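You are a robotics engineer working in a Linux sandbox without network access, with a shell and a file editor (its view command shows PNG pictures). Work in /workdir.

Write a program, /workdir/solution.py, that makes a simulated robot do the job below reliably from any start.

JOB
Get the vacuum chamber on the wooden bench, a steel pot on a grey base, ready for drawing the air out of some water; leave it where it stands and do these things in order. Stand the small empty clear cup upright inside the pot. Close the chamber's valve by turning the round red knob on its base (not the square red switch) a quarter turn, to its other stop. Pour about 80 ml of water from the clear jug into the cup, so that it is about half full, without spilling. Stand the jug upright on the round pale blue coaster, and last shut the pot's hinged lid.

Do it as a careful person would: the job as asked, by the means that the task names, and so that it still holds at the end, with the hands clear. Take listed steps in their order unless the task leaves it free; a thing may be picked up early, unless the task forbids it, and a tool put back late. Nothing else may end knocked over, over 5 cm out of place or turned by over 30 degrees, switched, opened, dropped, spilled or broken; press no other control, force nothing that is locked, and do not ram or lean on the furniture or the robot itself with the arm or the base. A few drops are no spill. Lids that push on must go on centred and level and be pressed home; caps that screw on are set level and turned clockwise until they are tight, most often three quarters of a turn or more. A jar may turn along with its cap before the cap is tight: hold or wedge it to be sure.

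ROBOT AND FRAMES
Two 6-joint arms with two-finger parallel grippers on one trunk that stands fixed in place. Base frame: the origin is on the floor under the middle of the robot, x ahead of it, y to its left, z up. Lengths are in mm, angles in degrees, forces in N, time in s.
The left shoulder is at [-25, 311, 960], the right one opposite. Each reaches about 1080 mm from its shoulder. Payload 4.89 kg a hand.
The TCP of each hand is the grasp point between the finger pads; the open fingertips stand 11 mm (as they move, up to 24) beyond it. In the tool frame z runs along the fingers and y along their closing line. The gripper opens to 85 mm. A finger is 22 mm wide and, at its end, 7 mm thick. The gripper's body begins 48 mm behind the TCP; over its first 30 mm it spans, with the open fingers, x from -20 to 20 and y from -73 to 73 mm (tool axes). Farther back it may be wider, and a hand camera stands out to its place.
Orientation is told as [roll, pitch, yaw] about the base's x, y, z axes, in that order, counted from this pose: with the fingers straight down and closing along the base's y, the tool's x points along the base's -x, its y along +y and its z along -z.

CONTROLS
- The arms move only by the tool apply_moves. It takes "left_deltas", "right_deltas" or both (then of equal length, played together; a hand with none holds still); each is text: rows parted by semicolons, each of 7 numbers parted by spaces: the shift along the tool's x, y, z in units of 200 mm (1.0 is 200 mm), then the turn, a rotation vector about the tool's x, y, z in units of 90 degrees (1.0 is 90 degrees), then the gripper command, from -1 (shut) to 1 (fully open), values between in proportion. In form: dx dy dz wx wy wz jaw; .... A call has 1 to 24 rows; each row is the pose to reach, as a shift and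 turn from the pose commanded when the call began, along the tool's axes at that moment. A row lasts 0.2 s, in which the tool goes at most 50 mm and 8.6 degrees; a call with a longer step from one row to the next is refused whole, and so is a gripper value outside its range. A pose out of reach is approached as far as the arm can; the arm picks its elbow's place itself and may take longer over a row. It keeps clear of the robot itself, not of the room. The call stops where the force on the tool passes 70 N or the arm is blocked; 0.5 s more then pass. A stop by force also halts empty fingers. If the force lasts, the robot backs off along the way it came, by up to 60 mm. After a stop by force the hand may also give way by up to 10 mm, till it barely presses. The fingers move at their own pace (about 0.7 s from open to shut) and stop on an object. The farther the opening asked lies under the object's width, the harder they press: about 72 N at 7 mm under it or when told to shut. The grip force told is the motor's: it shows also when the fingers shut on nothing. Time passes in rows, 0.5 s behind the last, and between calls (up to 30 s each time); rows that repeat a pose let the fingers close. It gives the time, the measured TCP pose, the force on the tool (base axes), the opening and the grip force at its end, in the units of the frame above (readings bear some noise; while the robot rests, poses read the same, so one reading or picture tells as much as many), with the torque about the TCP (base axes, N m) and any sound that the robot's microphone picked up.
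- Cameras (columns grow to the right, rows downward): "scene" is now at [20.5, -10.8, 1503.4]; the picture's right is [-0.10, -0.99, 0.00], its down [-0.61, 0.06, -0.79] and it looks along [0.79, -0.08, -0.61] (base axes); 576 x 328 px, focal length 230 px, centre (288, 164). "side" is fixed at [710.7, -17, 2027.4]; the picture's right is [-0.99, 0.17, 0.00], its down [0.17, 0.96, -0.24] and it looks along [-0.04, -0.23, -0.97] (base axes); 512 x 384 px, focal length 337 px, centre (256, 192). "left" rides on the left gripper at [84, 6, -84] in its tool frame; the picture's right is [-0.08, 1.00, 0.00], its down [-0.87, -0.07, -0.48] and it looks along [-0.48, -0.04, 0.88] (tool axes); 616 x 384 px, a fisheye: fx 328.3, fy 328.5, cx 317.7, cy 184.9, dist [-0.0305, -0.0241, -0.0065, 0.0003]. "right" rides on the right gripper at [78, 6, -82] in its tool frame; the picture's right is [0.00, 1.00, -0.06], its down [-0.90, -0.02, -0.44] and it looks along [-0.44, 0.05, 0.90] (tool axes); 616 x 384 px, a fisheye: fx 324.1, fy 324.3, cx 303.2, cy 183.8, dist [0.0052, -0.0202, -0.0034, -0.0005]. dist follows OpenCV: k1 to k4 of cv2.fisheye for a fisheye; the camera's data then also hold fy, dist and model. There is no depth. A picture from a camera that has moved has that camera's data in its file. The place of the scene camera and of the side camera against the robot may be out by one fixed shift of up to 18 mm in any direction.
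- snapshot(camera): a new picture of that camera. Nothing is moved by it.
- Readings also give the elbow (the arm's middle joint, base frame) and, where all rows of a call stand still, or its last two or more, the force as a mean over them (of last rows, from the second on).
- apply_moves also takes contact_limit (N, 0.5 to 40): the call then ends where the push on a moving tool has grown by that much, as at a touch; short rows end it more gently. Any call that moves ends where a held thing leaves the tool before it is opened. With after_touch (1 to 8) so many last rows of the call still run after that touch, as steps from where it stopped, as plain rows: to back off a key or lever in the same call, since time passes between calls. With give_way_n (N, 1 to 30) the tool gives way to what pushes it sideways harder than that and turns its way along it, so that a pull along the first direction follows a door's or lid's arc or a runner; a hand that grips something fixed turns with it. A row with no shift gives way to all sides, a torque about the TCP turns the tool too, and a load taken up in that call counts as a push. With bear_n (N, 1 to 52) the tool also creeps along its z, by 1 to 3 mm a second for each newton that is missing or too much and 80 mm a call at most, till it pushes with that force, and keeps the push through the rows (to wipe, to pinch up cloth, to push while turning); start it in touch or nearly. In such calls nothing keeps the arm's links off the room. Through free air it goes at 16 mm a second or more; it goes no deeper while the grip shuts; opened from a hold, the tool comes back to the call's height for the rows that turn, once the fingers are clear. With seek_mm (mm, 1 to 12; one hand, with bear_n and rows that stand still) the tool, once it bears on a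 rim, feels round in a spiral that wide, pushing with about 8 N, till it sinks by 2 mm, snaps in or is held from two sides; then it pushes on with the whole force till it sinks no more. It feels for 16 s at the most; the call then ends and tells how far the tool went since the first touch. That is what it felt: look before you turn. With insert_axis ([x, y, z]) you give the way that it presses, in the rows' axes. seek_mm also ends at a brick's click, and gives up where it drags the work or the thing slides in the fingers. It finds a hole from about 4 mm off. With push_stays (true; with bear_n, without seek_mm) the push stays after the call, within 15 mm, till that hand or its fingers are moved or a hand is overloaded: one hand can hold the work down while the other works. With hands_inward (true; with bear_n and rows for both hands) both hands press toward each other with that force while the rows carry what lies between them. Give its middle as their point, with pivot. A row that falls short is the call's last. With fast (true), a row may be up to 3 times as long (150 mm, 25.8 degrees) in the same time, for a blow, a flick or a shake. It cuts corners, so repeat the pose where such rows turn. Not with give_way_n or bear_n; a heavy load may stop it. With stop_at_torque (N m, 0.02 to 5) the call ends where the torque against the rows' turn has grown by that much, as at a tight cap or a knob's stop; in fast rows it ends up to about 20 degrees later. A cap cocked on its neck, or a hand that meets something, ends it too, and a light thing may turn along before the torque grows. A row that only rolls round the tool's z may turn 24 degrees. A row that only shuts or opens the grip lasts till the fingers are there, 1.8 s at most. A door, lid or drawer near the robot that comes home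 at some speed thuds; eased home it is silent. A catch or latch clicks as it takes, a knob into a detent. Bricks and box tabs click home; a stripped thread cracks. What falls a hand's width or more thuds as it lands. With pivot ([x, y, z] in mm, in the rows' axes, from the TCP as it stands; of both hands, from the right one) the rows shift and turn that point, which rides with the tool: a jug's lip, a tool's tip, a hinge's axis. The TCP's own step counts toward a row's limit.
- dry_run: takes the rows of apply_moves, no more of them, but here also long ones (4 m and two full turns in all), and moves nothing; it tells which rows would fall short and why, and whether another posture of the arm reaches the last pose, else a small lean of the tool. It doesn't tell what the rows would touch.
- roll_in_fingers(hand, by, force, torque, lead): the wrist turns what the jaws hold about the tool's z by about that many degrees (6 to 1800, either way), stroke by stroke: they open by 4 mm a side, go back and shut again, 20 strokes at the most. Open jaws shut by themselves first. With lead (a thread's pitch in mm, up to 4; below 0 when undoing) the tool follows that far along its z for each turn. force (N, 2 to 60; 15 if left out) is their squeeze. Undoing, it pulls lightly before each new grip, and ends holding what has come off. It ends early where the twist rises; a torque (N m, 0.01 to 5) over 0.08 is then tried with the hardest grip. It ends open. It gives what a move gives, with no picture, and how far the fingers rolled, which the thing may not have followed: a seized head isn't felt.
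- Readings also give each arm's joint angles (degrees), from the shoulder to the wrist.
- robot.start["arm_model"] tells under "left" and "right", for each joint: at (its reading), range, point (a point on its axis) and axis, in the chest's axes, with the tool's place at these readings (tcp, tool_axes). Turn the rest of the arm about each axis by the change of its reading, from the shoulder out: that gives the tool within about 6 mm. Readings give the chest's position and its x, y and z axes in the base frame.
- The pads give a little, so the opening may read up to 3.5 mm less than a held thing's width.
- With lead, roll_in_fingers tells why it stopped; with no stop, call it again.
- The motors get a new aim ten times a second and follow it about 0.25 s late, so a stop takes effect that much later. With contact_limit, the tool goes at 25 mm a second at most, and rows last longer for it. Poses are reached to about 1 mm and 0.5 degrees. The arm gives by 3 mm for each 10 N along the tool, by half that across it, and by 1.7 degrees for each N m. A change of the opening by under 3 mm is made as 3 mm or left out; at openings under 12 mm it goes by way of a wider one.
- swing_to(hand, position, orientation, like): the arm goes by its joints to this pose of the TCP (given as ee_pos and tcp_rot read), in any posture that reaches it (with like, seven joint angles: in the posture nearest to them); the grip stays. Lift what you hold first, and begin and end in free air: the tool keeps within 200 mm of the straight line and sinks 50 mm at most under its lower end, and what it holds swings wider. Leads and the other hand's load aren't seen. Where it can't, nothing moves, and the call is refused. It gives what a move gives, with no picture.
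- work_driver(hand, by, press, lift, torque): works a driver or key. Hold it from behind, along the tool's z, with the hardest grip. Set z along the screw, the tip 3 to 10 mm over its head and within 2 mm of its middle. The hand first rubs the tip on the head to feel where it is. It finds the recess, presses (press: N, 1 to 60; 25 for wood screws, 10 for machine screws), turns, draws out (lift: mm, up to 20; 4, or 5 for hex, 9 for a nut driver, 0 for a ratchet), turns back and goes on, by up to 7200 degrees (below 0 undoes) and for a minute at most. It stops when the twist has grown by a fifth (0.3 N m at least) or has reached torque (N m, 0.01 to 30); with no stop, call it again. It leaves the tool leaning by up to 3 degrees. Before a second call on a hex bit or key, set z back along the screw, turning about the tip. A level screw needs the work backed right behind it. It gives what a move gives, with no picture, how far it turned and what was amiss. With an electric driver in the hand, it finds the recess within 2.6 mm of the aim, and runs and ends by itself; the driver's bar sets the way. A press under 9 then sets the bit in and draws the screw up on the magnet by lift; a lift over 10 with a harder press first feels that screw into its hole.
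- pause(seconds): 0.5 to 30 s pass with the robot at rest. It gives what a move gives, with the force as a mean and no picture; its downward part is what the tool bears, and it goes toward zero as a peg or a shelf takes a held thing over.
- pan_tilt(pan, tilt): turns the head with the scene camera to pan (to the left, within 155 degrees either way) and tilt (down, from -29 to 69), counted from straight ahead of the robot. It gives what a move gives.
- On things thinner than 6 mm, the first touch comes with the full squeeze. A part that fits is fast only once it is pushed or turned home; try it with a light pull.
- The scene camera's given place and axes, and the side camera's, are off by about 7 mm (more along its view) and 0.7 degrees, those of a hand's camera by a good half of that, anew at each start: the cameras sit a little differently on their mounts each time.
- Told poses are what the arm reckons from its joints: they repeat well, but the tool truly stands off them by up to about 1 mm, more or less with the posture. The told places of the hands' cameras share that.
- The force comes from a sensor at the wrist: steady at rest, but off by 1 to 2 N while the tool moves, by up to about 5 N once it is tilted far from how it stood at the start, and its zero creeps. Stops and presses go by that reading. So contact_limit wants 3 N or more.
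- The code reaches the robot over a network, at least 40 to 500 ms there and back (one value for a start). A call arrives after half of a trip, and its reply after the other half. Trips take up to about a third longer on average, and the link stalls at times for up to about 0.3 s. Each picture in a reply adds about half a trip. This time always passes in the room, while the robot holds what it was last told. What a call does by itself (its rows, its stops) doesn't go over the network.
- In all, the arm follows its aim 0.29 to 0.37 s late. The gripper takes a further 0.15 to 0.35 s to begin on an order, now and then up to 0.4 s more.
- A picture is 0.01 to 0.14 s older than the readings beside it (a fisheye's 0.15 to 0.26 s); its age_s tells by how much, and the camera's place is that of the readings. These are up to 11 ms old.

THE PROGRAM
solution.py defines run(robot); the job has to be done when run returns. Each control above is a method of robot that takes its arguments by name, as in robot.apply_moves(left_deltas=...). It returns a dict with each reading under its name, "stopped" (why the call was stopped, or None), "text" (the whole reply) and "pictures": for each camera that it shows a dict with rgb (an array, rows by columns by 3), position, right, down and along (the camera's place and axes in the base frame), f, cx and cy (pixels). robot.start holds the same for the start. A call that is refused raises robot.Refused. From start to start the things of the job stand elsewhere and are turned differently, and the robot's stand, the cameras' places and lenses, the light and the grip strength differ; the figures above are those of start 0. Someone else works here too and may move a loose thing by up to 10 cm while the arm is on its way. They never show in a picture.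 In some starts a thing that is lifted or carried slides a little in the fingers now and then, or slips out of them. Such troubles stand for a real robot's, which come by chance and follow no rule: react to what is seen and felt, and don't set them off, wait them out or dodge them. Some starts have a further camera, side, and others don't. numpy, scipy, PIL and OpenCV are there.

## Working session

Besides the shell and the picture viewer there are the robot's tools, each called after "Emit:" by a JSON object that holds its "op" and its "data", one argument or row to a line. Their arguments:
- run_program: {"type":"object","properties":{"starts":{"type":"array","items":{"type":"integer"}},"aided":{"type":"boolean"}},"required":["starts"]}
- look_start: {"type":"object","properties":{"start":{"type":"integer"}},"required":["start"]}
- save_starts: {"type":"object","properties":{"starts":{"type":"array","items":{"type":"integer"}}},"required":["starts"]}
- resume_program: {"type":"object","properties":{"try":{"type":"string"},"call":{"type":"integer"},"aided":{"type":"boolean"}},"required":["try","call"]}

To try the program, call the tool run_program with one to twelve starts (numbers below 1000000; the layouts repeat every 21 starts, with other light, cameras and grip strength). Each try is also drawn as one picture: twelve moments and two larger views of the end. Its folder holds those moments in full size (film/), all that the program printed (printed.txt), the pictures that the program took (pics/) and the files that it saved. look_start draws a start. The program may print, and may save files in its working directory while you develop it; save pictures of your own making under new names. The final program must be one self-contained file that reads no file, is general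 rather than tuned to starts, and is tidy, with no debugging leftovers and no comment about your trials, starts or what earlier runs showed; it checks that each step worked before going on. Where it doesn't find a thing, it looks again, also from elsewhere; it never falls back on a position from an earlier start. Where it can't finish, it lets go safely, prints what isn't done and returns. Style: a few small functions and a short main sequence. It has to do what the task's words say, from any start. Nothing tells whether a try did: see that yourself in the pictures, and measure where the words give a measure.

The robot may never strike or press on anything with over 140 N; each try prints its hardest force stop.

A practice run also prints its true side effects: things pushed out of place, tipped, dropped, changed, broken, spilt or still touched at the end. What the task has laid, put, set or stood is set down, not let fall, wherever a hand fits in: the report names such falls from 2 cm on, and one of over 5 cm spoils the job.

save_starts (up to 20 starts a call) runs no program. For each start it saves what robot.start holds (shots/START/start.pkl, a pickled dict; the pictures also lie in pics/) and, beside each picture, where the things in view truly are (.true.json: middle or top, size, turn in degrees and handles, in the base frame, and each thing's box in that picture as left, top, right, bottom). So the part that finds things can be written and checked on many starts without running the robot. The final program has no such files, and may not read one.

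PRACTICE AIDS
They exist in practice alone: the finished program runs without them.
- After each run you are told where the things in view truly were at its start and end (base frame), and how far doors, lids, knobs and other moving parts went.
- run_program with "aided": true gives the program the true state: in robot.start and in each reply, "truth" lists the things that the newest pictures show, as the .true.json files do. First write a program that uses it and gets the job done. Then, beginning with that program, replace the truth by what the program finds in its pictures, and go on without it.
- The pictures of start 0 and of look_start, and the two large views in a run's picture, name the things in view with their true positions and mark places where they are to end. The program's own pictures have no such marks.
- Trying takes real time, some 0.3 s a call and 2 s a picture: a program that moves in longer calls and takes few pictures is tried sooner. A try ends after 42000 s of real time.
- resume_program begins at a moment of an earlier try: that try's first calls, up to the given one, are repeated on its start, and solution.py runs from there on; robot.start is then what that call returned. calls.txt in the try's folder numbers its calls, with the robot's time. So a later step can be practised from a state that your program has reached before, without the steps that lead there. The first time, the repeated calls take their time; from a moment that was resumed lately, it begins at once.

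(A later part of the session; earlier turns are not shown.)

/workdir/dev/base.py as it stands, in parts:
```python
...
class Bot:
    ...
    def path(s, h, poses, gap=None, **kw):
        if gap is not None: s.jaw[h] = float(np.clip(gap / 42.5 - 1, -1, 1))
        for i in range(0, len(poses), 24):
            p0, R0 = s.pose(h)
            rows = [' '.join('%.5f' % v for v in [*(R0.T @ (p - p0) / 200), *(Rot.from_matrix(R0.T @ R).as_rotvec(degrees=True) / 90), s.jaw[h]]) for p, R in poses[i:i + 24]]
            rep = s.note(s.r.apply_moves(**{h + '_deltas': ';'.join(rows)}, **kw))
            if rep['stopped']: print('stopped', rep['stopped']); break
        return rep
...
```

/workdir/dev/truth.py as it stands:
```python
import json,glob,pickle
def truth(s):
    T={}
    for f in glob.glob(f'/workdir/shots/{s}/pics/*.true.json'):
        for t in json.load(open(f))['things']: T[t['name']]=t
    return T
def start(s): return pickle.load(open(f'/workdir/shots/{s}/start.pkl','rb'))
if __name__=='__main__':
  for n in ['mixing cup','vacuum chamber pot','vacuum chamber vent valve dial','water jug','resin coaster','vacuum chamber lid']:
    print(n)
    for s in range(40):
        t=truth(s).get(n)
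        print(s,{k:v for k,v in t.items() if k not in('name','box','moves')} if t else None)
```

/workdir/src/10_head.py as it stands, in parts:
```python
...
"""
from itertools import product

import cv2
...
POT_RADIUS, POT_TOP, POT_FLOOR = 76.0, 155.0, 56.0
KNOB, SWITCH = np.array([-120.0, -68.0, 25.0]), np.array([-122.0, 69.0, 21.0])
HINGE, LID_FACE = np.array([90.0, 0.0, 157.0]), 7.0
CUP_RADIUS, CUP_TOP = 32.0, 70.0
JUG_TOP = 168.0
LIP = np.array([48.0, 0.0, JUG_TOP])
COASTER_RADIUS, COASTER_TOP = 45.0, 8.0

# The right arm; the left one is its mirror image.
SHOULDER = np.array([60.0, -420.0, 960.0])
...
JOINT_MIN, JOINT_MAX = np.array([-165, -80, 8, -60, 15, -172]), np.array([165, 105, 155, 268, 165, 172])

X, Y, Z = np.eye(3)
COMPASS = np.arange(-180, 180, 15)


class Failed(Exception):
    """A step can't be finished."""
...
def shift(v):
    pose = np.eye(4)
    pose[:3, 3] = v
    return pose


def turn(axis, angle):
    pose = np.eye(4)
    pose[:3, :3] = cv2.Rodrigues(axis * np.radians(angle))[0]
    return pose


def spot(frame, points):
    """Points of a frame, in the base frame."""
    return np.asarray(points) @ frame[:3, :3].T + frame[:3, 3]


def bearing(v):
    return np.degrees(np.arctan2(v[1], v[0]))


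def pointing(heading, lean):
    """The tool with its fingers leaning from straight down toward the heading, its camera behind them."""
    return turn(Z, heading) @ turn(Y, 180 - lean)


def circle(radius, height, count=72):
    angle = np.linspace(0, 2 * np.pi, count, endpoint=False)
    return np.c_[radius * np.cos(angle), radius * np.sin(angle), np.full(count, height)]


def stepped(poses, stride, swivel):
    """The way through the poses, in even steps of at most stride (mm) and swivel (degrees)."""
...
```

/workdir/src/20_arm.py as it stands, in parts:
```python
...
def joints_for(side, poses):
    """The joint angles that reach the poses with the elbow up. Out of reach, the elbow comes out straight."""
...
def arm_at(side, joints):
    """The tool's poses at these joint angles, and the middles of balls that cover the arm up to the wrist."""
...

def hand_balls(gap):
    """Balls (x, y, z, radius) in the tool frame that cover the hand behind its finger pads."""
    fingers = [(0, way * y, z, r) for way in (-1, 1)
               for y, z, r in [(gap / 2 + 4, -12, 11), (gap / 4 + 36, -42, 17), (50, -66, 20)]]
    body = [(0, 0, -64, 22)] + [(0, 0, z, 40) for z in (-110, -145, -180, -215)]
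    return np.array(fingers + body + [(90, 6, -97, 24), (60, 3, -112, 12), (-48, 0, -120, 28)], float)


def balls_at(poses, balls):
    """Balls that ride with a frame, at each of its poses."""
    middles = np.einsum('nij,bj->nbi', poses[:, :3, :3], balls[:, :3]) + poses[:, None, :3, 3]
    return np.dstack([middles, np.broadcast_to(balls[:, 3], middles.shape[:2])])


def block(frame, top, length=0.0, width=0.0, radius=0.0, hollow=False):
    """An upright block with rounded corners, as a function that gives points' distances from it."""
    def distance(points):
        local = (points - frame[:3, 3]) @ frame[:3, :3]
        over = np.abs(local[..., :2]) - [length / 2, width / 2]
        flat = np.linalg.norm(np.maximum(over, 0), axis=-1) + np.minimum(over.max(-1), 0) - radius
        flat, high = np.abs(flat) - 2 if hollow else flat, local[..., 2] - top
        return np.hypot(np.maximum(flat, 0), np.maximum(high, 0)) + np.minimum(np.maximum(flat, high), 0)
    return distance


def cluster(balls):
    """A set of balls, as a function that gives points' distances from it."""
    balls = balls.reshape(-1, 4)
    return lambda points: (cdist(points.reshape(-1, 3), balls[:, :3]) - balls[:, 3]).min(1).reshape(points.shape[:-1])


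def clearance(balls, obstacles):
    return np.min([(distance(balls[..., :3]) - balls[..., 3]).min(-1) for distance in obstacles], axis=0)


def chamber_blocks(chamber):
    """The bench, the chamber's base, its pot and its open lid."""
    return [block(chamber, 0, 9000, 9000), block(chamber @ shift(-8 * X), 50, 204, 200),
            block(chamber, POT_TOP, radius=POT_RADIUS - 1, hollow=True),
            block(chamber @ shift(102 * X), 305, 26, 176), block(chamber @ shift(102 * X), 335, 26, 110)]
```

View /workdir/dev/a.png

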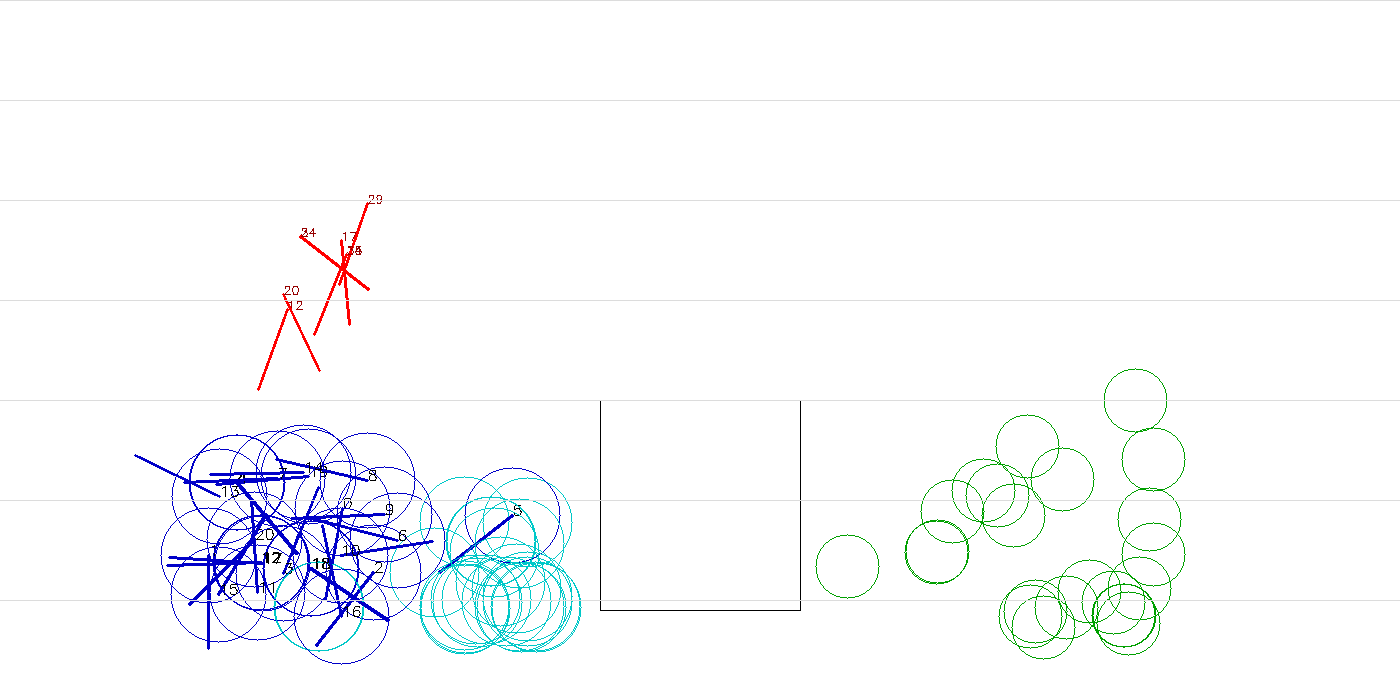

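```bash
cd /workdir; python3 - <<'E'
import re
s=open('src/10_head.py').read()
s=s.replace("from itertools import product\n","from dataclasses import dataclass\nfrom itertools import product\nfrom typing import Callable\n")
s=s.replace("""X, Y, Z = np.eye(3)
COMPASS = np.arange(-180, 180, 15)
""","""REST_JOINTS = np.array([-40.0, -16.0, 73.0, 57.0, 90.0, 0.0])
CAMERA, SIGHT = np.array([81.0, 6.0, -83.0]), np.array([-0.375, 0.0, 0.927])  # in the tool frame

WANTED_ML, ML_PER_DEGREE, CARRY_TILT, LAST_TILT = 80.0, 17.0, 45.0, 78.0

X, Y, Z = np.eye(3)
COMPASS = range(-180, 180, 15)
NO_BALLS = np.zeros((0, 4))
""")
s=s.replace('''def circle(''','''def between(a, b):
    return np.linalg.norm(a[..., :3, 3] - b[..., :3, 3], axis=-1)


def circle(''')
open('src/10_head.py','w').write(s)
s=open('src/20_arm.py').read()
a=s.index('def hand_balls'); b=s.index('def block')
s=s[:a]+'''def hand_balls(gap):
    """Balls (x, y, z, radius) in the tool frame that cover the gripper and its camera."""
    links = [(gap / 2 + 4, 6, 8), (gap / 2 + 4, -12, 11), (gap / 2 + 18, -36, 15), (gap / 4 + 32, -66, 21)]
    fingers = [(0, way * y, z, radius) for way in (-1, 1) for y, z, radius in links]
    body = [(0, 0, -64, 22)] + [(0, 0, z, 40) for z in (-110, -145, -180, -215)]
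    return np.array(fingers + body + [(90, 6, -97, 24), (60, 3, -112, 12), (-48, 0, -120, 28)], float)


def moved_balls(frame, balls):
    return np.c_[spot(frame, balls[:, :3]), balls[:, 3]]


def robot_balls(side, joints, gap, load=NO_BALLS):
    """For each set of joint angles, balls that cover the arm, the hand and its load."""
    poses, arm = arm_at(side, joints)
    riding = np.r_[hand_balls(gap), load]
    return np.concatenate([np.insert(arm, 3, 55, axis=2), [moved_balls(pose, riding) for pose in poses]], axis=1)


'''+s[b:]
a=s.index('def clearance'); b=s.index('def chamber_blocks')
s=s[:a]+'''def strain(side, way, obstacles, gap, load=NO_BALLS, slack=0):
    """Grows as the way nears the joints' limits and the obstacles; infinite where it passes them."""
    joints = joints_for(side, np.r_[way[:1], stepped([way[0], *way], 30, 15)])
    margins = np.minimum(joints - JOINT_MIN, JOINT_MAX - joints).min(0)
    if margins.min() < -slack or np.abs(np.diff(joints, axis=0)).max() > 90:
        return np.inf
    balls = robot_balls(side, joints, gap, load)
    margins = np.r_[margins, [(distance(balls[..., :3]) - balls[..., 3]).min() for distance in obstacles]]
    return np.exp(-margins / 10).sum() if margins.min() > -slack else np.inf


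def ranked(cost, *choices):
    """The combinations of the choices that can be done, the cheapest first."""
    costs = {option: cost(*option) for option in product(*choices)}
    return sorted((option for option in costs if costs[option] < np.inf), key=costs.get)


def first(options, what):
    for option in options:
        return option
    raise Failed(f'no way to {what}')
'''
open('src/20_arm.py','w').write(s)
E
cat > src/40_hand.py <<'E'


# ---------------------------------------------------------------- the robot at the bench

class Hand:
    """One arm, with its gripper and its camera."""

    def __init__(self, robot, name, side):
        self.robot, self.name, self.side, self.reply = robot, name, side, robot.start
        self.gap, self.camera_error = 85.0, np.zeros(3)
        self.rest = arm_at(side, [REST_JOINTS])[0][0]
        self.at_rest = cluster(robot_balls(side, [REST_JOINTS], self.gap))

    def reading(self, key):
        return np.array(self.reply[f'{self.name}_{key}'])

    @property
    def pose(self):
        pose = shift(self.reading('ee_pos'))
        pose[:3, :3] = Rotation.from_euler('xyz', self.reading('tcp_rot'), degrees=True).as_matrix() * [-1, 1, -1]
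        return pose

    def joints(self, *poses):
        return joints_for(self.side, np.array(poses))

    def effort(self, goal):
        """The largest turn that a joint has to make to reach the goal."""
        return np.abs(np.diff(self.joints(self.pose, goal), axis=0)).max()

    def move(self, *way, stride=44, swivel=7.5, **limits):
        """Goes through the poses. Tells whether one of the limits ended the move; any other stop is a failure."""
        steps = stepped([self.pose, *way], stride, swivel)
        for part in np.array_split(steps, -(-len(steps) // 20)):
            rows = np.linalg.inv(self.pose) @ part
            rows = np.c_[rows[:, :3, 3] / 200, Rotation.from_matrix(rows[:, :3, :3]).as_rotvec(degrees=True) / 90]
            text = ';'.join(' '.join(f'{value:.5f}' for value in [*row, self.gap / 42.5 - 1]) for row in rows)
            self.reply = self.robot.apply_moves(**{f'{self.name}_deltas': text}, **limits)
            stopped = self.reply['stopped']
            if stopped and limits and 'left the tool' not in stopped:
                return True
            if stopped or between(self.pose, part[-1]) > 25:
                raise Failed(stopped or f'the {self.name} hand fell short of its aim')
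        return False

    def set_gap(self, gap):
        self.gap = gap
        self.move(self.pose)

    def holds(self):
        return self.reading('grasp_force') > 8 and self.reading('finger_gap') > max(self.gap + 1, 8)

    def picture(self):
        picture = self.robot.snapshot(camera=self.name)['pictures'][self.name]
        return {**picture, 'position': picture['position'] - self.pose[:3, :3] @ self.camera_error}


@dataclass(eq=False)
class Thing:
    """A loose thing: how to see it, on which side of the chamber to look first, and its shape."""
    name: str
    find: Callable
    side: int
    top: float
    balls: np.ndarray
    open_gap: float = 0.0
    grip_gap: float = 0.0
    frame: np.ndarray = None


class Bench:
    """The robot and what it knows of the things in front of it."""

    def __init__(self, robot):
        self.robot, self.hands = robot, [Hand(robot, 'left', -1), Hand(robot, 'right', 1)]
        self.chamber = None
        self.cup = Thing('cup', find_cup, -1, CUP_TOP, np.array([[0, 0, 42, 34.0]]), 85, 59)
        jug_balls = np.r_[np.c_[circle(33, 21, 8), [15] * 8], JUG_BALLS]
        self.jug = Thing('jug', find_jug, 1, JUG_TOP, jug_balls, 45, 0)
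        self.coaster = Thing('coaster', find_coaster, 1, COASTER_TOP, np.array([[0, 0, 0, COASTER_TOP]]))
        self.way_back = None

    def other(self, hand):
        return self.hands[hand is self.hands[0]]

    def obstacles(self, hand, but=None):
        """What the hand has to keep clear of while the other one rests. It stays high over the bench's back part."""
        chamber = self.chamber
        things = [thing for thing in (self.cup, self.jug, self.coaster) if thing.frame is not None]
        back = max([110] + [(np.linalg.inv(chamber) @ thing.frame)[0, 3] + 85 for thing in things if thing.side > 0])
        blocks = [block(shift(-10 * X), 1600, radius=70), self.other(hand).at_rest, block(chamber, 0, 9000, 9000),
                  block(chamber @ shift(960 * X), 2000, 1000, 9000), block(chamber @ shift(800 * X), 250, 1000, 9000),
                  block(chamber @ shift([back + 500, 700, 0]), 280, 1000, 1000),
                  block(chamber @ shift(-5 * X), 50, 210, 200), block(chamber, POT_TOP, radius=POT_RADIUS - 1, hollow=True)]
        if but != 'lid':
            blocks += [block(chamber @ shift(102 * X), 305, 26, 176), block(chamber @ shift(102 * X), 335, 26, 110)]
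        return blocks + [cluster(moved_balls(thing.frame, thing.balls)) for thing in things if thing is not but]

    def travel(self, hand, goal, alone=True):
        """Brings an empty hand to the goal by its joints, drawing the arm in and up as far as is needed."""
        other = self.other(hand)
        if alone and between(other.pose, other.rest) > 10:
            self.travel(other, other.rest, alone=False)
        obstacles = self.obstacles(hand) + [cluster(robot_balls(other.side, other.joints(other.pose), other.gap))]
        ends = hand.joints(hand.pose, goal)
        drawn_in = (REST_JOINTS - ends)[:, 1:3] @ [[0, 1, 0, 1, 0, 0], [0, 0, 1, 1, 0, 0]]

        def route(*shares):
            stops = [ends[0], *(ends + drawn_in * np.c_[list(shares)]), ends[1]]
            return arm_at(hand.side, np.concatenate([np.linspace(a, b, 12) for a, b in zip(stops, stops[1:])]))[0]

        def cost(*shares):
            return strain(hand.side, route(*shares), obstacles, hand.gap, slack=30) + 0.01 * sum(shares)

        hand.move(*route(*first(ranked(cost, *[(0, 0.2, 0.45, 0.7, 1)] * 2), 'get there')))

    def views(self, hands, point, distances, slants, headings=COMPASS, rolls=range(-180, 180, 45), busy=()):
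        """Hands and poses that see the point freely, from a direction within the slants. The easiest come first."""
        def pose(distance, heading, lean, roll):
            return shift(point) @ pointing(heading, lean) @ turn(Z, roll) @ shift(-CAMERA - distance * SIGHT)

        def cost(hand, distance, *angles):
            goal = pose(distance, *angles)
            if not slants[0] <= np.degrees(np.arccos(-goal[2, :3] @ SIGHT)) <= slants[1]:
                return np.inf
            line_of_sight = np.array([[*CAMERA + far * SIGHT, far / 7] for far in range(40, distance - 85, 25)])
            return (strain(hand.side, [goal], [*self.obstacles(hand), *busy], 85, line_of_sight)
                    + hand.effort(goal) / 500 + distance / 300)

        return [(hand, pose(*rest)) for hand, *rest in ranked(cost, hands, distances, headings, (0, 15, 30, 45), rolls)]

    def look(self, views):
        hand, pose = first(views, 'look there')
        hand.gap = 85.0
        self.travel(hand, pose)
        return hand.picture()

    def locate(self, thing):
        """Finds a loose thing from above: where it was last seen, else anywhere along the bench."""
        places = [self.chamber @ shift([x, thing.side * y, 0]) for x, y in SEARCH_PLACES]
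        places, thing.frame = ([] if thing.frame is None else [thing.frame]) + places, None
        for frame in places:
            for distance, reach in [(470 - int(thing.top), 250), (210, 130)]:
                views = self.views(self.hands, spot(frame, thing.top * Z), [distance, distance + 80], (0, 30))
                frame = thing.find(self.look(views), frame, reach) if views else None
                if frame is None:
                    break
            else:
                thing.frame = frame
                return
        raise Failed(f'the {thing.name} is nowhere to be seen standing upright')

    def take(self, thing, plan):
        """Grips the thing after a last close look at it. plan gives the hand and a function for the way in."""
        for _ in range(4):
            hand, way_in, *rest = plan()
            self.travel(hand, thing.frame @ way_in[0])
            expected, seen = thing.frame, thing.find(hand.picture(), thing.frame, 130)
            if seen is None:
                self.locate(thing)
                continue
            thing.frame = seen
            if between(seen @ way_in[0], expected @ way_in[0]) < 20:
                hand.gap = thing.open_gap
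                hand.move(*seen @ way_in[:-1], stride=25)
                if hand.move(seen @ way_in[-1], stride=5, contact_limit=6) and between(hand.pose, seen @ way_in[-1]) > 5:
                    raise Failed(f'the fingers met something on their way to the {thing.name}')
                hand.set_gap(thing.grip_gap)
                if not hand.holds():
                    raise Failed(f'the fingers missed the {thing.name}')
                return hand, way_in, *rest
        raise Failed(f'the {thing.name} does not stay where it is seen')

    def carry(self, hand, way):
        self.way_back = stepped(way[::-1], 20, 7)
        hand.move(*way, stride=14, swivel=4.5)
        if not hand.holds():
            raise Failed('the load has left the fingers')

    def set_down(self, hand, depth, gap):
        """Lowers the load until it is borne, and lets go of it."""
        if not hand.move(shift(-depth * Z) @ hand.pose, stride=1.6, contact_limit=5):
            raise Failed('nothing bears the load where it should stand')
        hand.set_gap(gap)
        self.way_back = None

    def clear_hands(self):
        """Puts back whatever is held, backs off and brings both arms to rest."""
        for hand in sorted(self.hands, key=Hand.holds):
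            if hand.holds():
                if self.way_back is not None:
                    hand.move(*self.way_back[between(self.way_back, hand.pose).argmin():], swivel=4, contact_limit=12)
                hand.set_gap(min(85, hand.reading('finger_gap') + 8))
            if between(hand.pose, hand.rest) > 10:
                hand.move(shift(40 * Z) @ hand.pose @ shift(-50 * Z), stride=20)
                self.travel(hand, hand.rest, alone=False)
        self.way_back = None
E
cat > src/50_steps.py <<'E'


# ---------------------------------------------------------------- the steps

def spot_chamber(bench):
    """Finds the chamber roughly with the head's camera."""
    picture = bench.robot.snapshot(camera='scene')['pictures']['scene']
    for pan, tilt in [(0, 45), (30, 45), (-30, 45), (0, 62), (60, 45), (-60, 45), (0, 30)]:
        bench.chamber = find_chamber(picture)
        if bench.chamber is not None:
            return
        bench.robot.pan_tilt(pan=pan, tilt=tilt)
        picture = bench.robot.snapshot(camera='scene')['pictures']['scene']
    raise Failed('the chamber is nowhere to be seen')


def measure_chamber(bench):
    """Sees the pot's rim with each hand turned several ways. That gives its place and the cameras' errors."""
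    rows, seen = [np.c_[np.zeros((6, 3)), np.eye(6) / 5]], [np.zeros(6)]
    for hand, roll in product(bench.hands, (-110, 0, 110)):
        rim, hand.camera_error = spot(bench.chamber, POT_TOP * Z), np.zeros(3)
        outward = bearing(rim - SHOULDER * [1, hand.side, 1])
        views = bench.views([hand], rim, [220, 270], (25, 55), outward + np.arange(-30, 31, 15), [roll])
        middle = find_rim(bench.look(views), rim) if views else None
        if middle is not None:
            bench.chamber = shift(middle - rim) @ bench.chamber
            rows.append(np.hstack([np.eye(3)] + [hand.pose[:3, :3] * (hand is which) for which in bench.hands]))
            seen.append(middle)
    if len(seen) < 4:
        raise Failed("the pot's rim is not seen well enough")
    middle, *errors = np.linalg.lstsq(np.vstack(rows), np.concatenate(seen), rcond=None)[0].reshape(3, 3)
    bench.chamber[:3, 3] = middle - POT_TOP * Z
    for hand, error in zip(bench.hands, errors):
        hand.camera_error = error


def survey(bench):
    spot_chamber(bench)
    measure_chamber(bench)
    for thing in (bench.jug, bench.coaster):
        bench.locate(thing)


def cup_way(bench, grip, swing):
    """From the gripped cup to just over the pot's floor, with the gripper's knuckles in the middle of the pot."""
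    here = bench.cup.frame @ grip
    there = bench.chamber @ turn(Z, swing) @ shift(34 * grip[:3, 2] * [1, 1, 0]) @ grip
    return [here, shift(190 * Z) @ here, shift(190 * Z) @ there, shift((POT_FLOOR + 18) * Z) @ there]


def plan_cup(bench):
    def way_in(heading, lean):
        return np.array([shift(CUP_GRIP * Z) @ pointing(heading, lean) @ shift(-back * Z) for back in (110, 50, 0)])

    def cost(hand, heading, lean, swing):
        way, obstacles = way_in(heading, lean), bench.obstacles(hand, but=bench.cup)
        return (strain(hand.side, bench.cup.frame @ way, obstacles, 85) + abs(lean) / 40 + abs(swing) / 900
                + strain(hand.side, cup_way(bench, way[-1], swing), obstacles, CUP_RELEASE,
                         moved_balls(np.linalg.inv(way[-1]), bench.cup.balls)))

    options = ranked(cost, bench.hands, COMPASS, (0, 12, -12, 22, -22, 32), (0, 45, -45, 90, -90))
    hand, heading, lean, swing = first(options, 'bring the cup into the pot')
    return hand, way_in(heading, lean), swing


def stand_cup(bench):
    bench.locate(bench.cup)
    hand, way_in, swing = bench.take(bench.cup, lambda: plan_cup(bench))
    way = cup_way(bench, way_in[-1], swing)
    bench.carry(hand, way)
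    bench.set_down(hand, 30, CUP_RELEASE)
    hand.move(way[-2], stride=20)
    bench.cup.frame = None
    inside = bench.chamber @ shift(POT_FLOOR * Z)
    bench.cup.frame = find_cup(bench.look(bench.views([hand], spot(inside, CUP_TOP * Z), [220, 280], (0, 25))), inside, 40)
    if bench.cup.frame is None:
        raise Failed('the cup is not seen upright in the pot')


def knob_pose(bench, lean, twist, back=0):
    return bench.chamber @ shift(KNOB - 10 * X) @ turn(X, twist) @ pointing(0, lean) @ shift(-(16 + back) * Z)


def close_valve(bench):
    """Turns the knob anticlockwise, stroke by stroke, until its stop is felt."""
    def cost(hand, lean, middle):
        way = [knob_pose(bench, lean, middle + twist, back) for twist, back in [(0, 90), (0, 0), (20, 0), (-20, 0)]]
        return strain(hand.side, way, bench.obstacles(hand), 30) + abs(lean - 30) / 200 + abs(middle) / 50

    hand, lean, middle = first(ranked(cost, bench.hands, (20, 25, 30, 35, 40, 50), (0, 10, -10)), 'reach the knob')
    bench.travel(hand, knob_pose(bench, lean, middle, 90))
    for back in (90, 60, 120):
        hand.move(knob_pose(bench, lean, middle, back))
        chamber = find_knob(hand.picture(), bench.chamber)
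        if chamber is not None:
            break
    else:
        raise Failed('the knob is not seen')
    bench.chamber, hand.gap, turned = chamber, 30, 0
    hand.move(knob_pose(bench, lean, middle, 30), stride=15)
    if hand.move(knob_pose(bench, lean, middle), stride=4, contact_limit=7):
        raise Failed('the fingers met something on their way to the knob')
    for _ in range(5):
        hand.move(*[knob_pose(bench, lean, middle + twist) for twist in (0, 10, 20)])
        hand.set_gap(16)
        if not hand.holds():
            raise Failed('the fingers missed the knob')
        start = hand.pose
        stiff = hand.move(*[knob_pose(bench, lean, middle + twist) for twist in range(15, -21, -5)],
                          swivel=2.1, stop_at_torque=0.25)
        turned += np.degrees(np.arccos(np.clip(start[:3, 1] @ hand.pose[:3, 1], -1, 1)))
        hand.set_gap(30)
        if stiff and turned > 88:
            break
    else:
        raise Failed("the knob's stop is not felt")
    hand.move(hand.pose @ shift(-40 * Z), knob_pose(bench, lean, middle, 90), stride=25)


def jug_way_in(lean, roll):
    """In the jug's frame: a view of its rim, then along the fingers onto its handle, their tips against its neck."""
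    out, up = JUG_GRIPS[lean]
    grip = shift([-out, 0, up]) @ pointing(0, lean) @ turn(Z, roll)
    view = shift(JUG_TOP * Z) @ pointing(0, lean if roll else 5) @ turn(Z, roll) @ shift(-CAMERA - 190 * SIGHT)
    return np.array([view, shift(15 * Z) @ grip @ shift(-85 * Z), grip @ shift(-50 * Z), grip])


def tilted_jug(bench, heading, tilt):
    """The jug with its lip over the cup, as low as the pot's rim allows."""
    frame = bench.cup.frame @ turn(Z, heading) @ shift(-LIP_SHORT * X)
    to_rim = POT_RADIUS + (frame - bench.chamber)[:3, 3] @ frame[:3, 0]
    return frame @ shift((POT_TOP - POT_FLOOR + 9 + to_rim / np.tan(np.radians(tilt))) * Z) @ turn(Y, tilt) @ shift(-LIP)


def jug_way(bench, stand, heading, laps, high):
    """The jug's frames from a stand to the pot: low and upright to the chamber's side, then tilted and over it."""
    ready, stand_here = tilted_jug(bench, heading, CARRY_TILT), np.linalg.inv(bench.chamber) @ stand
    start = np.r_[stand_here[:3, 3] + 32 * Z, bearing(stand_here[:, 0])]
    end = np.r_[-30, np.sign(start[1]) * 240, 40, start[3] + (heading - start[3]) % 360 - 360 * laps]
    low = [bench.chamber @ shift(place) @ turn(Z, angle) for *place, angle in np.linspace(start, end, 12)]
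    aside = (spot(low[-1], 85 * Z) - spot(ready, 85 * Z)) * [1, 1, 0]
    return np.array([stand, *low, shift(aside + high * Z) @ ready, shift(high * Z) @ ready, ready])


def ways_to_coaster(bench, hand, way_in, heading):
    """The tool's ways that bring the jug from the pot to just over the coaster, the easiest first."""
    obstacles, load = bench.obstacles(hand, but=bench.jug), moved_balls(np.linalg.inv(way_in[-1]), bench.jug.balls)

    def frames(facing, laps, high):
        return jug_way(bench, bench.coaster.frame @ shift((COASTER_TOP + 14) * Z) @ turn(Z, facing), heading, laps, high)

    def cost(facing, laps, high):
        way = frames(facing, laps, high)
        return (strain(hand.side, way @ way_in[-1], obstacles, 17, load) + high / 300
                + strain(hand.side, way[0] @ shift(-14 * Z) @ way_in[1:], obstacles, bench.jug.open_gap)
                + abs((heading - facing) % 360 - 360 * laps) / 400)

    return [frames(*option)[::-1] @ way_in[-1] for option in ranked(cost, COMPASS, (0, 1), (15, 65))]


def plan_pour(bench):
    """The hand, its grip and its way to the pot, the heading of the spout, and a view of the cup for the other hand."""
    def pouring(heading):
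        return np.array([tilted_jug(bench, heading, tilt) for tilt in np.linspace(CARRY_TILT, LAST_TILT, 4)])

    def cost(hand, lean, roll, heading, laps, high):
        way_in, obstacles = jug_way_in(lean, roll), bench.obstacles(hand, but=bench.jug)
        way = np.r_[jug_way(bench, bench.jug.frame, heading, laps, high), pouring(heading)] @ way_in[-1]
        return (strain(hand.side, bench.jug.frame @ way_in, obstacles, bench.jug.open_gap) + abs(lean - 40) / 200
                + strain(hand.side, way, obstacles, 17, moved_balls(np.linalg.inv(way_in[-1]), bench.jug.balls))
                + between(way[1:], way[:-1]).sum() / 1000)

    for hand, lean, roll, heading, *route in ranked(cost, bench.hands, JUG_GRIPS, (0, 180), range(-105, 106, 15),
                                                    (0, 1), (15, 65)):
        way_in = jug_way_in(lean, roll)
        busy = cluster(robot_balls(hand.side, hand.joints(*pouring(heading) @ way_in[-1]), 17,
                                   moved_balls(np.linalg.inv(way_in[-1]), bench.jug.balls)))
        views = bench.views([bench.other(hand)], spot(bench.cup.frame, 45 * Z), [250, 300, 370], (24, 38), busy=[busy])
        if views and ways_to_coaster(bench, hand, way_in, heading):
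            return hand, way_in, heading, route, views[0]
    raise Failed('no way to pour from the jug')


def fill_cup(bench, hand, grip, heading, watcher):
    """Tips the jug a little farther each time, and reads the level in the cup once the water is calm again."""
    tilt = CARRY_TILT + 3
    while (missing := WANTED_ML - water_in_cup(watcher.picture(), bench.cup.frame)) > 6:
        tilt += min(3, missing / ML_PER_DEGREE)
        if tilt > LAST_TILT + 3:
            raise Failed(f'{missing:.0f} ml are still missing with the jug tipped all the way')
        for angle, seconds in [(tilt, 2.5), (tilt - 6, 1.5)]:
            hand.move(tilted_jug(bench, heading, angle) @ grip, swivel=1.5)
            bench.robot.pause(seconds=seconds)


def pour_and_stand_jug(bench):
    hand, way_in, heading, route, (watcher, view) = bench.take(bench.jug, lambda: plan_pour(bench))
    frames = jug_way(bench, bench.jug.frame, heading, *route)
    bench.carry(hand, frames @ way_in[-1])
    bench.jug.frame, watcher.gap = frames[-1], 85
    bench.travel(watcher, view, alone=False)
    fill_cup(bench, hand, way_in[-1], heading, watcher)
    hand.move(frames[-1] @ way_in[-1], swivel=3)
    bench.travel(watcher, watcher.rest, alone=False)
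    way = first(ways_to_coaster(bench, hand, way_in, heading), 'reach the coaster')
    hand.move(*way, stride=14, swivel=4.5)
    bench.set_down(hand, 26, bench.jug.open_gap)
    bench.jug.frame = shift(-14 * Z) @ way[-1] @ np.linalg.inv(way_in[-1])
    hand.move(*bench.jug.frame @ way_in[2:0:-1], stride=15)
    bench.locate(bench.jug)


def lid_pose(bench, heading, lean, opening):
    """The shut fingers with their lower corner on the lid's outer face, between its handle and its edge."""
    corner = spot(shift(HINGE) @ turn(Y, opening), [-166, 0, LID_FACE])
    return bench.chamber @ shift(corner) @ pointing(heading, lean) @ shift([-11, 0, -24])


def shut_lid(bench):
    """Hooks the fingertips behind the lid's top edge, leads it down and presses it onto the rim."""
    def way(heading, lean):
        arc = [lid_pose(bench, heading, lean, opening) for opening in range(105, 4, -5)]
        return [shift(45 * Z) @ arc[0], *arc]

    def cost(hand, heading, lean):
        return strain(hand.side, way(heading, lean), bench.obstacles(hand, but='lid'), 0) + abs(heading) / 50 + lean / 100

    hand, heading, lean = first(ranked(cost, bench.hands, (0, 15, -15, 30, -30), (25, 35, 45)), 'reach the lid')
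    above, behind, *arc = way(heading, lean)
    hand.gap = 2
    bench.travel(hand, above)
    if hand.move(behind, stride=5, contact_limit=6):
        raise Failed('the fingers met something on their way behind the lid')
    hand.move(*arc, stride=10)
    touched = hand.move(lid_pose(bench, heading, lean, -3), stride=1.2, contact_limit=10)
    over = (hand.pose - lid_pose(bench, heading, lean, 0))[2, 3]
    hand.move(shift(60 * Z) @ hand.pose @ shift(-30 * Z), stride=15)
    if not touched or over > 3:
        raise Failed('the lid is not felt lying on the rim')


def run(robot):
    bench = Bench(robot)
    for step in (survey, stand_cup, close_valve, pour_and_stand_jug, shut_lid):
        step(bench)
    bench.clear_hands()
E
python3 - <<'E'
s=open('/workdir/src/10_head.py').read()
s=s.replace("COASTER_RADIUS, COASTER_TOP = 45.0, 8.0\n","""JUG_BALLS = [(0, 0, 56, 49), (0, 0, 92, 44), (4, 0, 136, 40), (-62, 0, 118, 30)]
COASTER_RADIUS, COASTER_TOP = 45.0, 8.0

# How they are handled. A grip on the jug's handle is told by the fingers' lean: (distance from the axis, height).
CUP_GRIP, CUP_RELEASE = 59.0, 71.0
JUG_GRIPS = {15: (58, 138), 30: (63, 135), 45: (66, 130)}
LIP_SHORT = 8.0
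SEARCH_PLACES = [(-30, 320), (-30, 200), (-30, 520), (120, 320), (-30, -320), (-30, 720), (-30, -560)]
""")
open('/workdir/src/10_head.py','w').write(s)
E
cat > dev/mock.py <<'E'
"""Kinematic stand-in for the robot: checks the planner on all layouts."""
import sys,time; sys.path.insert(0,'/workdir/dev')
from truth import truth,start
import glob
for f in sorted(glob.glob('/workdir/src/[1245]*.py')): exec(compile(open(f).read(),f,'exec'))
def frames(s):
    T=truth(s); z=T['mixing cup']['foot_top_z'][0]; a=T['vacuum chamber pot']['yaw']+90
    fr=lambda p,a: shift([p[0],p[1],z])@turn(Z,a)
    return dict(chamber=fr(T['vacuum chamber pot']['top'],a),cup=fr(T['mixing cup']['centre'],a),jug=fr(T['water jug']['centre'],T['water jug']['yaw']+180)@shift(22.5*X),coaster=fr(T['resin coaster']['centre'],a))
class Robot:
    class Refused(Exception): pass
    def __init__(s,n):
        s.start=start(n); s.r=dict(s.start); s.t=0; s.P={h:Hand(s,h,1).pose for h in('left','right')}; s.held=None; s.worst=(99,'')
    def apply_moves(s,**k):
        h='left' if 'left_deltas' in k else 'right'; rows=np.array([r.split() for r in k[h+'_deltas'].split(';')],float); P0=s.P[h]
        D=shift(rows[-1,:3]*200); D[:3,:3]=Rotation.from_rotvec(rows[-1,3:6]*90,degrees=True).as_matrix(); P=s.P[h]=P0@D
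        gap=(rows[-1,6]+1)*42.5; s.t+=.2*len(rows)+.9; fn=sys._getframe(2).f_code.co_name; g={59:65,16:20.5,0:17}.get(round(gap))
        name={59:'cup',0:'jug'}.get(round(gap))
        if name and not s.held: s.held=(h,name,np.linalg.inv(P)@W[name])
        if s.held and s.held[0]==h:
            if name: W[name]=P@s.held[2]
            else: W[s.held[1]][2,3]=W['chamber'][2,3]; s.held=None
        if fn=='travel':
            L=sys._getframe(2).f_locals; way=sys._getframe(1).f_locals['part']; b=robot_balls(L['hand'].side,joints_for(L['hand'].side,way),gap)
            c=[(d(b[...,:3])-b[...,3]).min() for d in L['obstacles']]; s.worst=min(s.worst,(round(min(c)),f'{np.argmin(c)} {sys._getframe(3).f_code.co_name}'))
        s.r={**s.r,h+'_ee_pos':P[:3,3].copy(),h+'_tcp_rot':Rotation.from_matrix(P[:3,:3]*[-1,1,-1]).as_euler('xyz',degrees=True),h+'_finger_gap':g or gap,h+'_grasp_force':30 if g else 0,h+'_mean force':[0,0,-9*(g==17)],
             'stopped':'touch' if 'stop_at_torque' in k or (fn=='set_down' and 'contact_limit' in k) or k.get('contact_limit')==10 else None}
        return s.r
    def pause(s,seconds): s.t+=seconds; return s.r
    def snapshot(s,camera): s.t+=1; return {'pictures':{camera:{'position':np.zeros(3)}}}
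def finder(n):
    def f(p,g,reach):
        F=W[n].copy(); F[2,3]=g[2,3]
        if n!='jug': F[:3,:3]=g[:3,:3]
        return F if between(F,g)<reach else None
    return f
find_cup,find_jug,find_coaster=map(finder,('cup','jug','coaster'))
find_chamber=lambda p:W['chamber'].copy(); find_rim=lambda p,r:spot(W['chamber'],POT_TOP*Z); find_knob=lambda p,c:c
def fill_cup(*a): pass
_ranked=ranked
def ranked(cost,*ch):
    r=_ranked(cost,*ch); fn=sys._getframe(1).f_code.co_name
    if fn in('plan_cup','plan_pour','close_valve','plan_valve','shut_lid','ways_to_coaster'): LOG.append(fn[-5:]+':'+(','.join(o.name[0] if isinstance(o,Hand) else str(o) for o in r[0])+'(%.1f/%d)'%(cost(*r[0]),len(r)) if r else 'NONE'))
    elif not r: LOG.append('no '+fn+'<'+sys._getframe(2).f_code.co_name)
    return r
if __name__=='__main__':
  for s in eval(sys.argv[1]):
    W=frames(s%21); LOG=[]; r=Robot(s%21); t=time.time(); rng=np.random.default_rng(s)
    if s>=21:
        n=rng.choice(['cup','jug','jug','coaster'])
        while 1:
            F=shift(spot(turn(Z,rng.uniform(0,360)),rng.uniform(50,100)*X))@W[n]@turn(Z,rng.uniform(-30,30)*(n=='jug')); l=(np.linalg.inv(W['chamber'])@F)[:3,3]
            if l[0]>-120 and abs(l[1])>150+30*(n=='jug') and (n=='cup' or between(F,W['jug' if n=='coaster' else 'coaster'])>105): break
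        W[n]=F; LOG.append(f'{n}@{l[:2].round()}')
    try: run(r)
    except Failed as e: LOG.append('FAILED '+str(e))
    print(s,'t',round(r.t),'cpu',round(time.time()-t),r.worst,*LOG,flush=True)
E
export OMP_NUM_THREADS=1; python3 dev/mock.py "range(0,21,2)" > dev/o1.txt 2>&1 & python3 dev/mock.py "range(1,21,2)" > dev/o2.txt 2>&1; wait; cat dev/o1.txt dev/o2.txt
```

```text
0 t 228 cpu 15 (-19, '13 pour_and_stand_jug') no views<locate n_cup:r,-45,0,0(1.1/435) valve:r,30,0(0.4/32) _pour:r,30,180,-60,1,15(2.0/8) aster:-30,1,15(1.3/6) aster:-30,1,15(1.3/6) t_lid:r,0,35(0.4/14)
2 t 226 cpu 16 (33, '8 look') no views<locate n_cup:r,45,0,0(1.1/395) valve:l,30,0(0.4/36) _pour:l,45,0,-90,1,15(2.1/27) aster:-90,0,15(1.0/22) aster:-90,0,15(1.0/22) t_lid:l,0,35(0.5/16)
4 t 228 cpu 17 (13, '13 pour_and_stand_jug') n_cup:r,-45,0,0(1.6/415) valve:l,30,0(0.4/25) _pour:l,15,0,-90,1,15(2.1/94) aster:-90,0,15(0.9/34) aster:-90,0,15(0.9/34) t_lid:l,0,25(0.3/30)
6 t 235 cpu 15 (36, '9 look') no views<locate n_cup:l,-75,12,45(1.5/131) valve:r,30,0(0.4/36) _pour:l,30,0,-90,0,15(1.9/58) aster:-120,0,15(1.2/36) aster:-120,0,15(1.2/36) t_lid:l,0,25(0.3/15)
8 t 244 cpu 17 (17, '0 close_valve') n_cup:r,-45,0,0(1.4/456) valve:l,20,0(0.8/11) _pour:l,15,0,-90,0,15(2.7/18) aster:-120,0,15(1.3/40) aster:-120,0,15(1.3/40) t_lid:l,0,25(0.3/30)
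10 t 172 cpu 15 (34, '8 look') no views<locate n_cup:r,45,0,0(1.1/601) valve:l,30,0(0.5/33) _pour:l,45,180,75,1,65(2.1/60) aster:45,0,65(1.5/5) no travel<pour_and_stand_jug FAILED no way to get there
12 t 144 cpu 10 (46, '7 look') n_cup:r,-15,32,0(2.1/10) valve:r,30,0(0.4/36) _pour:NONE FAILED no way to pour from the jug
14 t 101 cpu 13 (34, '8 look') n_cup:r,45,0,0(1.3/331) valve:NONE FAILED no way to reach the knob
16 t 231 cpu 17 (2, '13 pour_and_stand_jug') n_cup:r,45,0,0(1.2/520) valve:l,30,0(0.4/36) _pour:l,15,180,-90,0,15(1.9/28) aster:-105,0,15(1.0/48) aster:-105,0,15(1.0/48) t_lid:l,0,25(0.3/30)
18 t 234 cpu 15 (38, '8 pour_and_stand_jug') n_cup:r,45,12,0(1.3/357) valve:l,30,0(0.4/36) _pour:l,45,0,-90,1,15(1.8/24) aster:-90,0,15(1.1/32) aster:-90,0,15(1.1/32) t_lid:l,0,35(0.5/12)
20 t 232 cpu 18 (28, '11 pour_and_stand_jug') n_cup:r,45,0,0(1.1/698) valve:l,30,0(0.4/34) _pour:l,15,0,-75,1,15(2.0/76) aster:-105,0,15(1.0/46) aster:-105,0,15(1.0/46) t_lid:r,0,25(0.3/30)
1 t 169 cpu 12 (31, '8 look') n_cup:r,90,0,-45(1.5/223) valve:l,30,0(0.4/34) _pour:r,45,180,-60,1,15(2.0/14) aster:-45,1,15(1.1/12) no travel<pour_and_stand_jug FAILED no way to get there
3 t 231 cpu 17 (-11, '13 pour_and_stand_jug') n_cup:l,-45,0,0(1.1/765) valve:l,30,0(0.5/32) _pour:l,15,180,-90,0,15(2.5/12) aster:-105,0,15(1.0/34) aster:-105,0,15(1.0/34) t_lid:r,0,25(0.3/30)
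5 t 167 cpu 15 (35, '8 look') n_cup:l,-45,0,0(1.2/719) valve:l,30,0(0.4/23) _pour:r,30,180,-60,1,15(1.8/151) aster:30,1,15(1.6/6) no travel<pour_and_stand_jug FAILED no way to get there
7 t 145 cpu 11 (32, '8 look') n_cup:r,45,0,0(1.1/389) valve:l,30,0(0.4/36) _pour:NONE FAILED no way to pour from the jug
9 t 222 cpu 18 (33, '8 look') no views<locate n_cup:r,45,0,0(1.1/584) valve:l,30,0(0.4/36) _pour:l,45,180,-90,1,15(1.7/65) aster:-105,0,15(0.9/16) aster:-105,0,15(0.9/16) t_lid:l,0,25(0.3/23)
11 t 145 cpu 11 (44, '7 look') n_cup:r,-30,32,0(2.0/13) valve:r,30,0(0.4/34) _pour:l,15,180,105,1,65(4.2/1) aster:NONE FAILED no way to pour from the jug
13 t 229 cpu 17 (-26, '13 pour_and_stand_jug') n_cup:r,-45,0,0(1.4/418) valve:l,30,0(0.4/34) _pour:l,15,180,-105,0,15(3.1/2) aster:-105,0,15(1.3/40) aster:-105,0,15(1.3/46) t_lid:r,0,25(0.3/30)
15 t 244 cpu 17 (29, '5 look') n_cup:l,45,12,0(1.3/367) valve:r,30,10(0.7/19) _pour:l,15,180,-90,0,15(2.2/21) aster:-120,0,15(1.1/14) aster:-120,0,15(1.1/14) t_lid:l,0,25(0.4/15)
17 t 241 cpu 18 (14, '8 pour_and_stand_jug') n_cup:l,-135,22,90(2.0/196) valve:r,20,0(1.6/3) _pour:l,45,180,-90,0,15(2.2/16) aster:-120,0,15(1.4/4) aster:-120,0,15(1.4/4) t_lid:r,0,25(0.3/25)
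19 t 146 cpu 11 (31, '8 look') n_cup:r,45,0,0(1.2/344) valve:l,30,0(0.4/36) _pour:NONE FAILED no way to pour from the jug
```

```bash
cd /workdir; cat > dev/why.py <<'E'
exec(open('/workdir/dev/mock.py').read().split("if __name__")[0])
def why(side,way,obstacles,gap,load=NO_BALLS):
    joints = joints_for(side, np.r_[way[:1], stepped([way[0], *way], 30, 15)])
    m = np.minimum(joints - JOINT_MIN, JOINT_MAX - joints)
    balls = robot_balls(side, joints, gap, load)
    c=np.array([(d(balls[..., :3]) - balls[..., 3]) for d in obstacles])
    return 'J%d@%d/%d=%d'%(*np.unravel_index(m.argmin(),m.shape)[::-1],len(m),m.min())+' O%d@%d b%d=%d'%(*np.unravel_index(c.argmin(),c.shape),c.min())
def setup(s):
    global W,LOG
    W=frames(s); LOG=[]; b=Bench(Robot(s)); b.chamber=W['chamber']; b.jug.frame=W['jug']; b.coaster.frame=W['coaster']; b.cup.frame=b.chamber@shift(POT_FLOOR*Z); return b
E
python3 - <<'E'
exec(open('/workdir/dev/why.py').read())
b=setup(14)
for h in b.hands:
  for lean in (10,20,30): print(h.name,lean,[why(h.side,[knob_pose(b,lean,m+t,k) for t,k in [(0,90),(0,0),(20,0),(-20,0)]],b.obstacles(h),30) for m in(-10,0,10)])
for s in (7,11,12,19):
  b=setup(s); h=b.hands[0]; print(s,b.chamber[:3,3],bearing(b.chamber[:,0]),b.jug.frame[:3,3].round(),bearing(b.jug.frame[:,0]).round())
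  for lean,roll in product((15,45),(0,180)):
    w=jug_way_in(lean,roll); o=b.obstacles(h,b.jug); L=moved_balls(np.linalg.inv(w[-1]),b.jug.balls)
    print(' ',lean,roll,'in',why(-1,b.jug.frame@w,o,45),[(hd,why(-1,np.array([tilted_jug(b,hd,t) for t in(45,60,74)])@w[-1],o,17,L)) for hd in(-120,-105,45,75,105)])
E
```

```text
left 10 ['J2@8/9=14 O7@8 b33=1', 'J2@8/9=20 O7@8 b33=3', 'J2@8/9=27 O7@8 b33=11']
left 20 ['J2@8/9=14 O0@0 b16=-8', 'J2@8/9=19 O0@0 b15=-28', 'J2@8/9=26 O0@0 b15=-24']
left 30 ['J2@8/9=15 O0@0 b16=-57', 'J2@8/9=20 O0@0 b15=-66', 'J2@8/9=25 O0@0 b15=-69']
right 10 ['J2@5/9=7 O7@8 b33=1', 'J2@5/9=1 O7@8 b33=3', 'J2@5/9=-5 O7@8 b33=11']
right 20 ['J2@5/9=4 O0@8 b15=-2', 'J2@5/9=-1 O0@8 b15=14', 'J2@5/9=-7 O6@5 b18=15']
right 30 ['J2@5/9=2 O0@0 b17=-49', 'J2@5/9=-2 O0@0 b17=-18', 'J2@5/9=-7 O0@8 b17=-2']
7 [757. -83. 795.] 3.0000000000000004 [756. 340. 795.] -85.0
  15 0 in J4@7/8=60 O5@7 b25=27 [(-120, 'J2@0/3=-8 O8@0 b42=-11'), (-105, 'J2@0/3=-8 O7@2 b44=3'), (45, 'J2@0/3=-8 O7@0 b42=5'), (75, 'J2@0/3=9 O7@0 b42=5'), (105, 'J2@0/3=16 O7@0 b42=5')]
  15 180 in J4@0/7=60 O5@6 b21=27 [(-120, 'J2@0/3=-8 O8@0 b42=-11'), (-105, 'J2@0/3=-8 O7@2 b44=3'), (45, 'J2@0/3=-8 O7@0 b42=5'), (75, 'J2@0/3=9 O7@0 b42=5'), (105, 'J2@0/3=16 O7@0 b42=5')]
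  45 0 in J4@8/9=33 O5@8 b25=28 [(-120, 'J2@0/3=-8 O8@0 b42=-10'), (-105, 'J2@2/3=-8 O7@0 b42=5'), (45, 'J2@0/3=-8 O7@0 b42=4'), (75, 'J2@0/3=-8 O7@0 b42=-12'), (105, 'J2@0/3=-8 O7@0 b42=-47')]
  45 180 in J4@6/7=33 O5@0 b21=22 [(-120, 'J2@0/3=-8 O8@0 b42=-10'), (-105, 'J2@2/3=-8 O7@0 b42=5'), (45, 'J2@0/3=-8 O7@0 b42=4'), (75, 'J2@0/3=-8 O7@0 b42=-12'), (105, 'J2@0/3=-8 O7@0 b42=-47')]
11 [830. 121. 804.] 40.0 [475. 400. 804.] -136.0
  15 0 in J5@4/8=11 O5@4 b31=-8 [(-120, 'J2@1/3=-8 O8@0 b42=-15'), (-105, 'J2@0/3=-8 O7@0 b42=6'), (45, 'J4@2/3=16 O9@2 b29=4'), (75, 'J4@2/3=25 O7@0 b42=5'), (105, 'J5@2/3=7 O7@0 b42=5')]
  15 180 in J2@6/7=43 O5@4 b33=27 [(-120, 'J2@1/3=-8 O8@0 b42=-15'), (-105, 'J2@0/3=-8 O7@0 b42=6'), (45, 'J4@2/3=16 O9@2 b29=4'), (75, 'J4@2/3=25 O7@0 b42=5'), (105, 'J2@0/3=31 O7@0 b42=5')]
  45 0 in J5@5/9=3 O5@5 b31=-75 [(-120, 'J2@2/3=-8 O8@0 b42=-15'), (-105, 'J2@2/3=-8 O7@0 b42=5'), (45, 'J2@0/3=-8 O7@0 b42=-3'), (75, 'J2@0/3=-8 O7@0 b42=-34'), (105, 'J2@0/3=-8 O7@0 b42=-27')]
  45 180 in J2@6/7=61 O5@3 b33=-59 [(-120, 'J2@2/3=-8 O8@0 b42=-15'), (-105, 'J2@2/3=-8 O7@0 b42=5'), (45, 'J2@0/3=-8 O7@0 b42=-3'), (75, 'J2@0/3=-8 O7@0 b42=-34'), (105, 'J2@0/3=-8 O7@0 b42=-27')]
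12 [808. 149. 791.] 43.0 [463. 427. 791.] -45.0
  15 0 in J2@7/8=15 O0@3 b6=70 [(-120, 'J2@2/3=-8 O8@0 b42=-15'), (-105, 'J2@1/3=-8 O7@0 b42=5'), (45, 'J4@2/3=16 O9@2 b29=4'), (75, 'J4@2/3=26 O7@0 b42=5'), (105, 'J5@2/3=6 O7@0 b42=5')]
  15 180 in J2@6/7=15 O0@2 b6=66 [(-120, 'J2@2/3=-8 O8@0 b42=-15'), (-105, 'J2@1/3=-8 O7@0 b42=5'), (45, 'J4@2/3=16 O9@2 b29=4'), (75, 'J4@2/3=26 O7@0 b42=5'), (105, 'J2@0/3=44 O7@0 b42=5')]
  45 0 in J2@8/9=7 O0@3 b6=53 [(-120, 'J2@2/3=20 O8@0 b42=-15'), (-105, 'J2@2/3=10 O7@0 b42=5'), (45, 'J2@0/3=5 O7@0 b42=5'), (75, 'J2@0/3=-8 O7@0 b42=-20'), (105, 'J2@0/3=-8 O7@0 b42=-41')]
  45 180 in J2@6/7=7 O0@0 b6=81 [(-120, 'J2@2/3=20 O8@0 b42=-15'), (-105, 'J2@2/3=10 O7@0 b42=5'), (45, 'J2@0/3=5 O7@0 b42=5'), (75, 'J2@0/3=-8 O7@0 b42=-20'), (105, 'J2@0/3=-8 O7@0 b42=-41')]
19 [792. -19. 808.] 2.0 [802. 373. 808.] -83.0
  15 0 in J2@0/8=50 O5@7 b25=29 [(-120, 'J2@0/3=-8 O8@0 b42=-15'), (-105, 'J2@0/3=-8 O7@0 b42=4'), (45, 'J2@0/3=-8 O7@2 b44=4'), (75, 'J2@0/3=6 O7@0 b42=5'), (105, 'J2@0/3=16 O7@0 b42=5')]
  15 180 in J2@0/7=50 O5@6 b21=29 [(-120, 'J2@0/3=-8 O8@0 b42=-15'), (-105, 'J2@0/3=-8 O7@0 b42=4'), (45, 'J2@0/3=-8 O7@2 b44=4'), (75, 'J2@0/3=6 O7@0 b42=5'), (105, 'J2@0/3=16 O7@0 b42=5')]
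  45 0 in J4@8/9=32 O5@8 b25=32 [(-120, 'J2@0/3=-8 O8@2 b42=-12'), (-105, 'J2@1/3=-8 O7@0 b42=5'), (45, 'J2@0/3=-8 O7@0 b42=5'), (75, 'J2@0/3=-8 O7@0 b42=-8'), (105, 'J2@0/3=-8 O7@0 b42=-39')]
  45 180 in J4@6/7=32 O5@0 b21=26 [(-120, 'J2@0/3=-8 O8@2 b42=-12'), (-105, 'J2@1/3=-8 O7@0 b42=5'), (45, 'J2@0/3=-8 O7@0 b42=5'), (75, 'J2@0/3=-8 O7@0 b42=-8'), (105, 'J2@0/3=-8 O7@0 b42=-39')]
```

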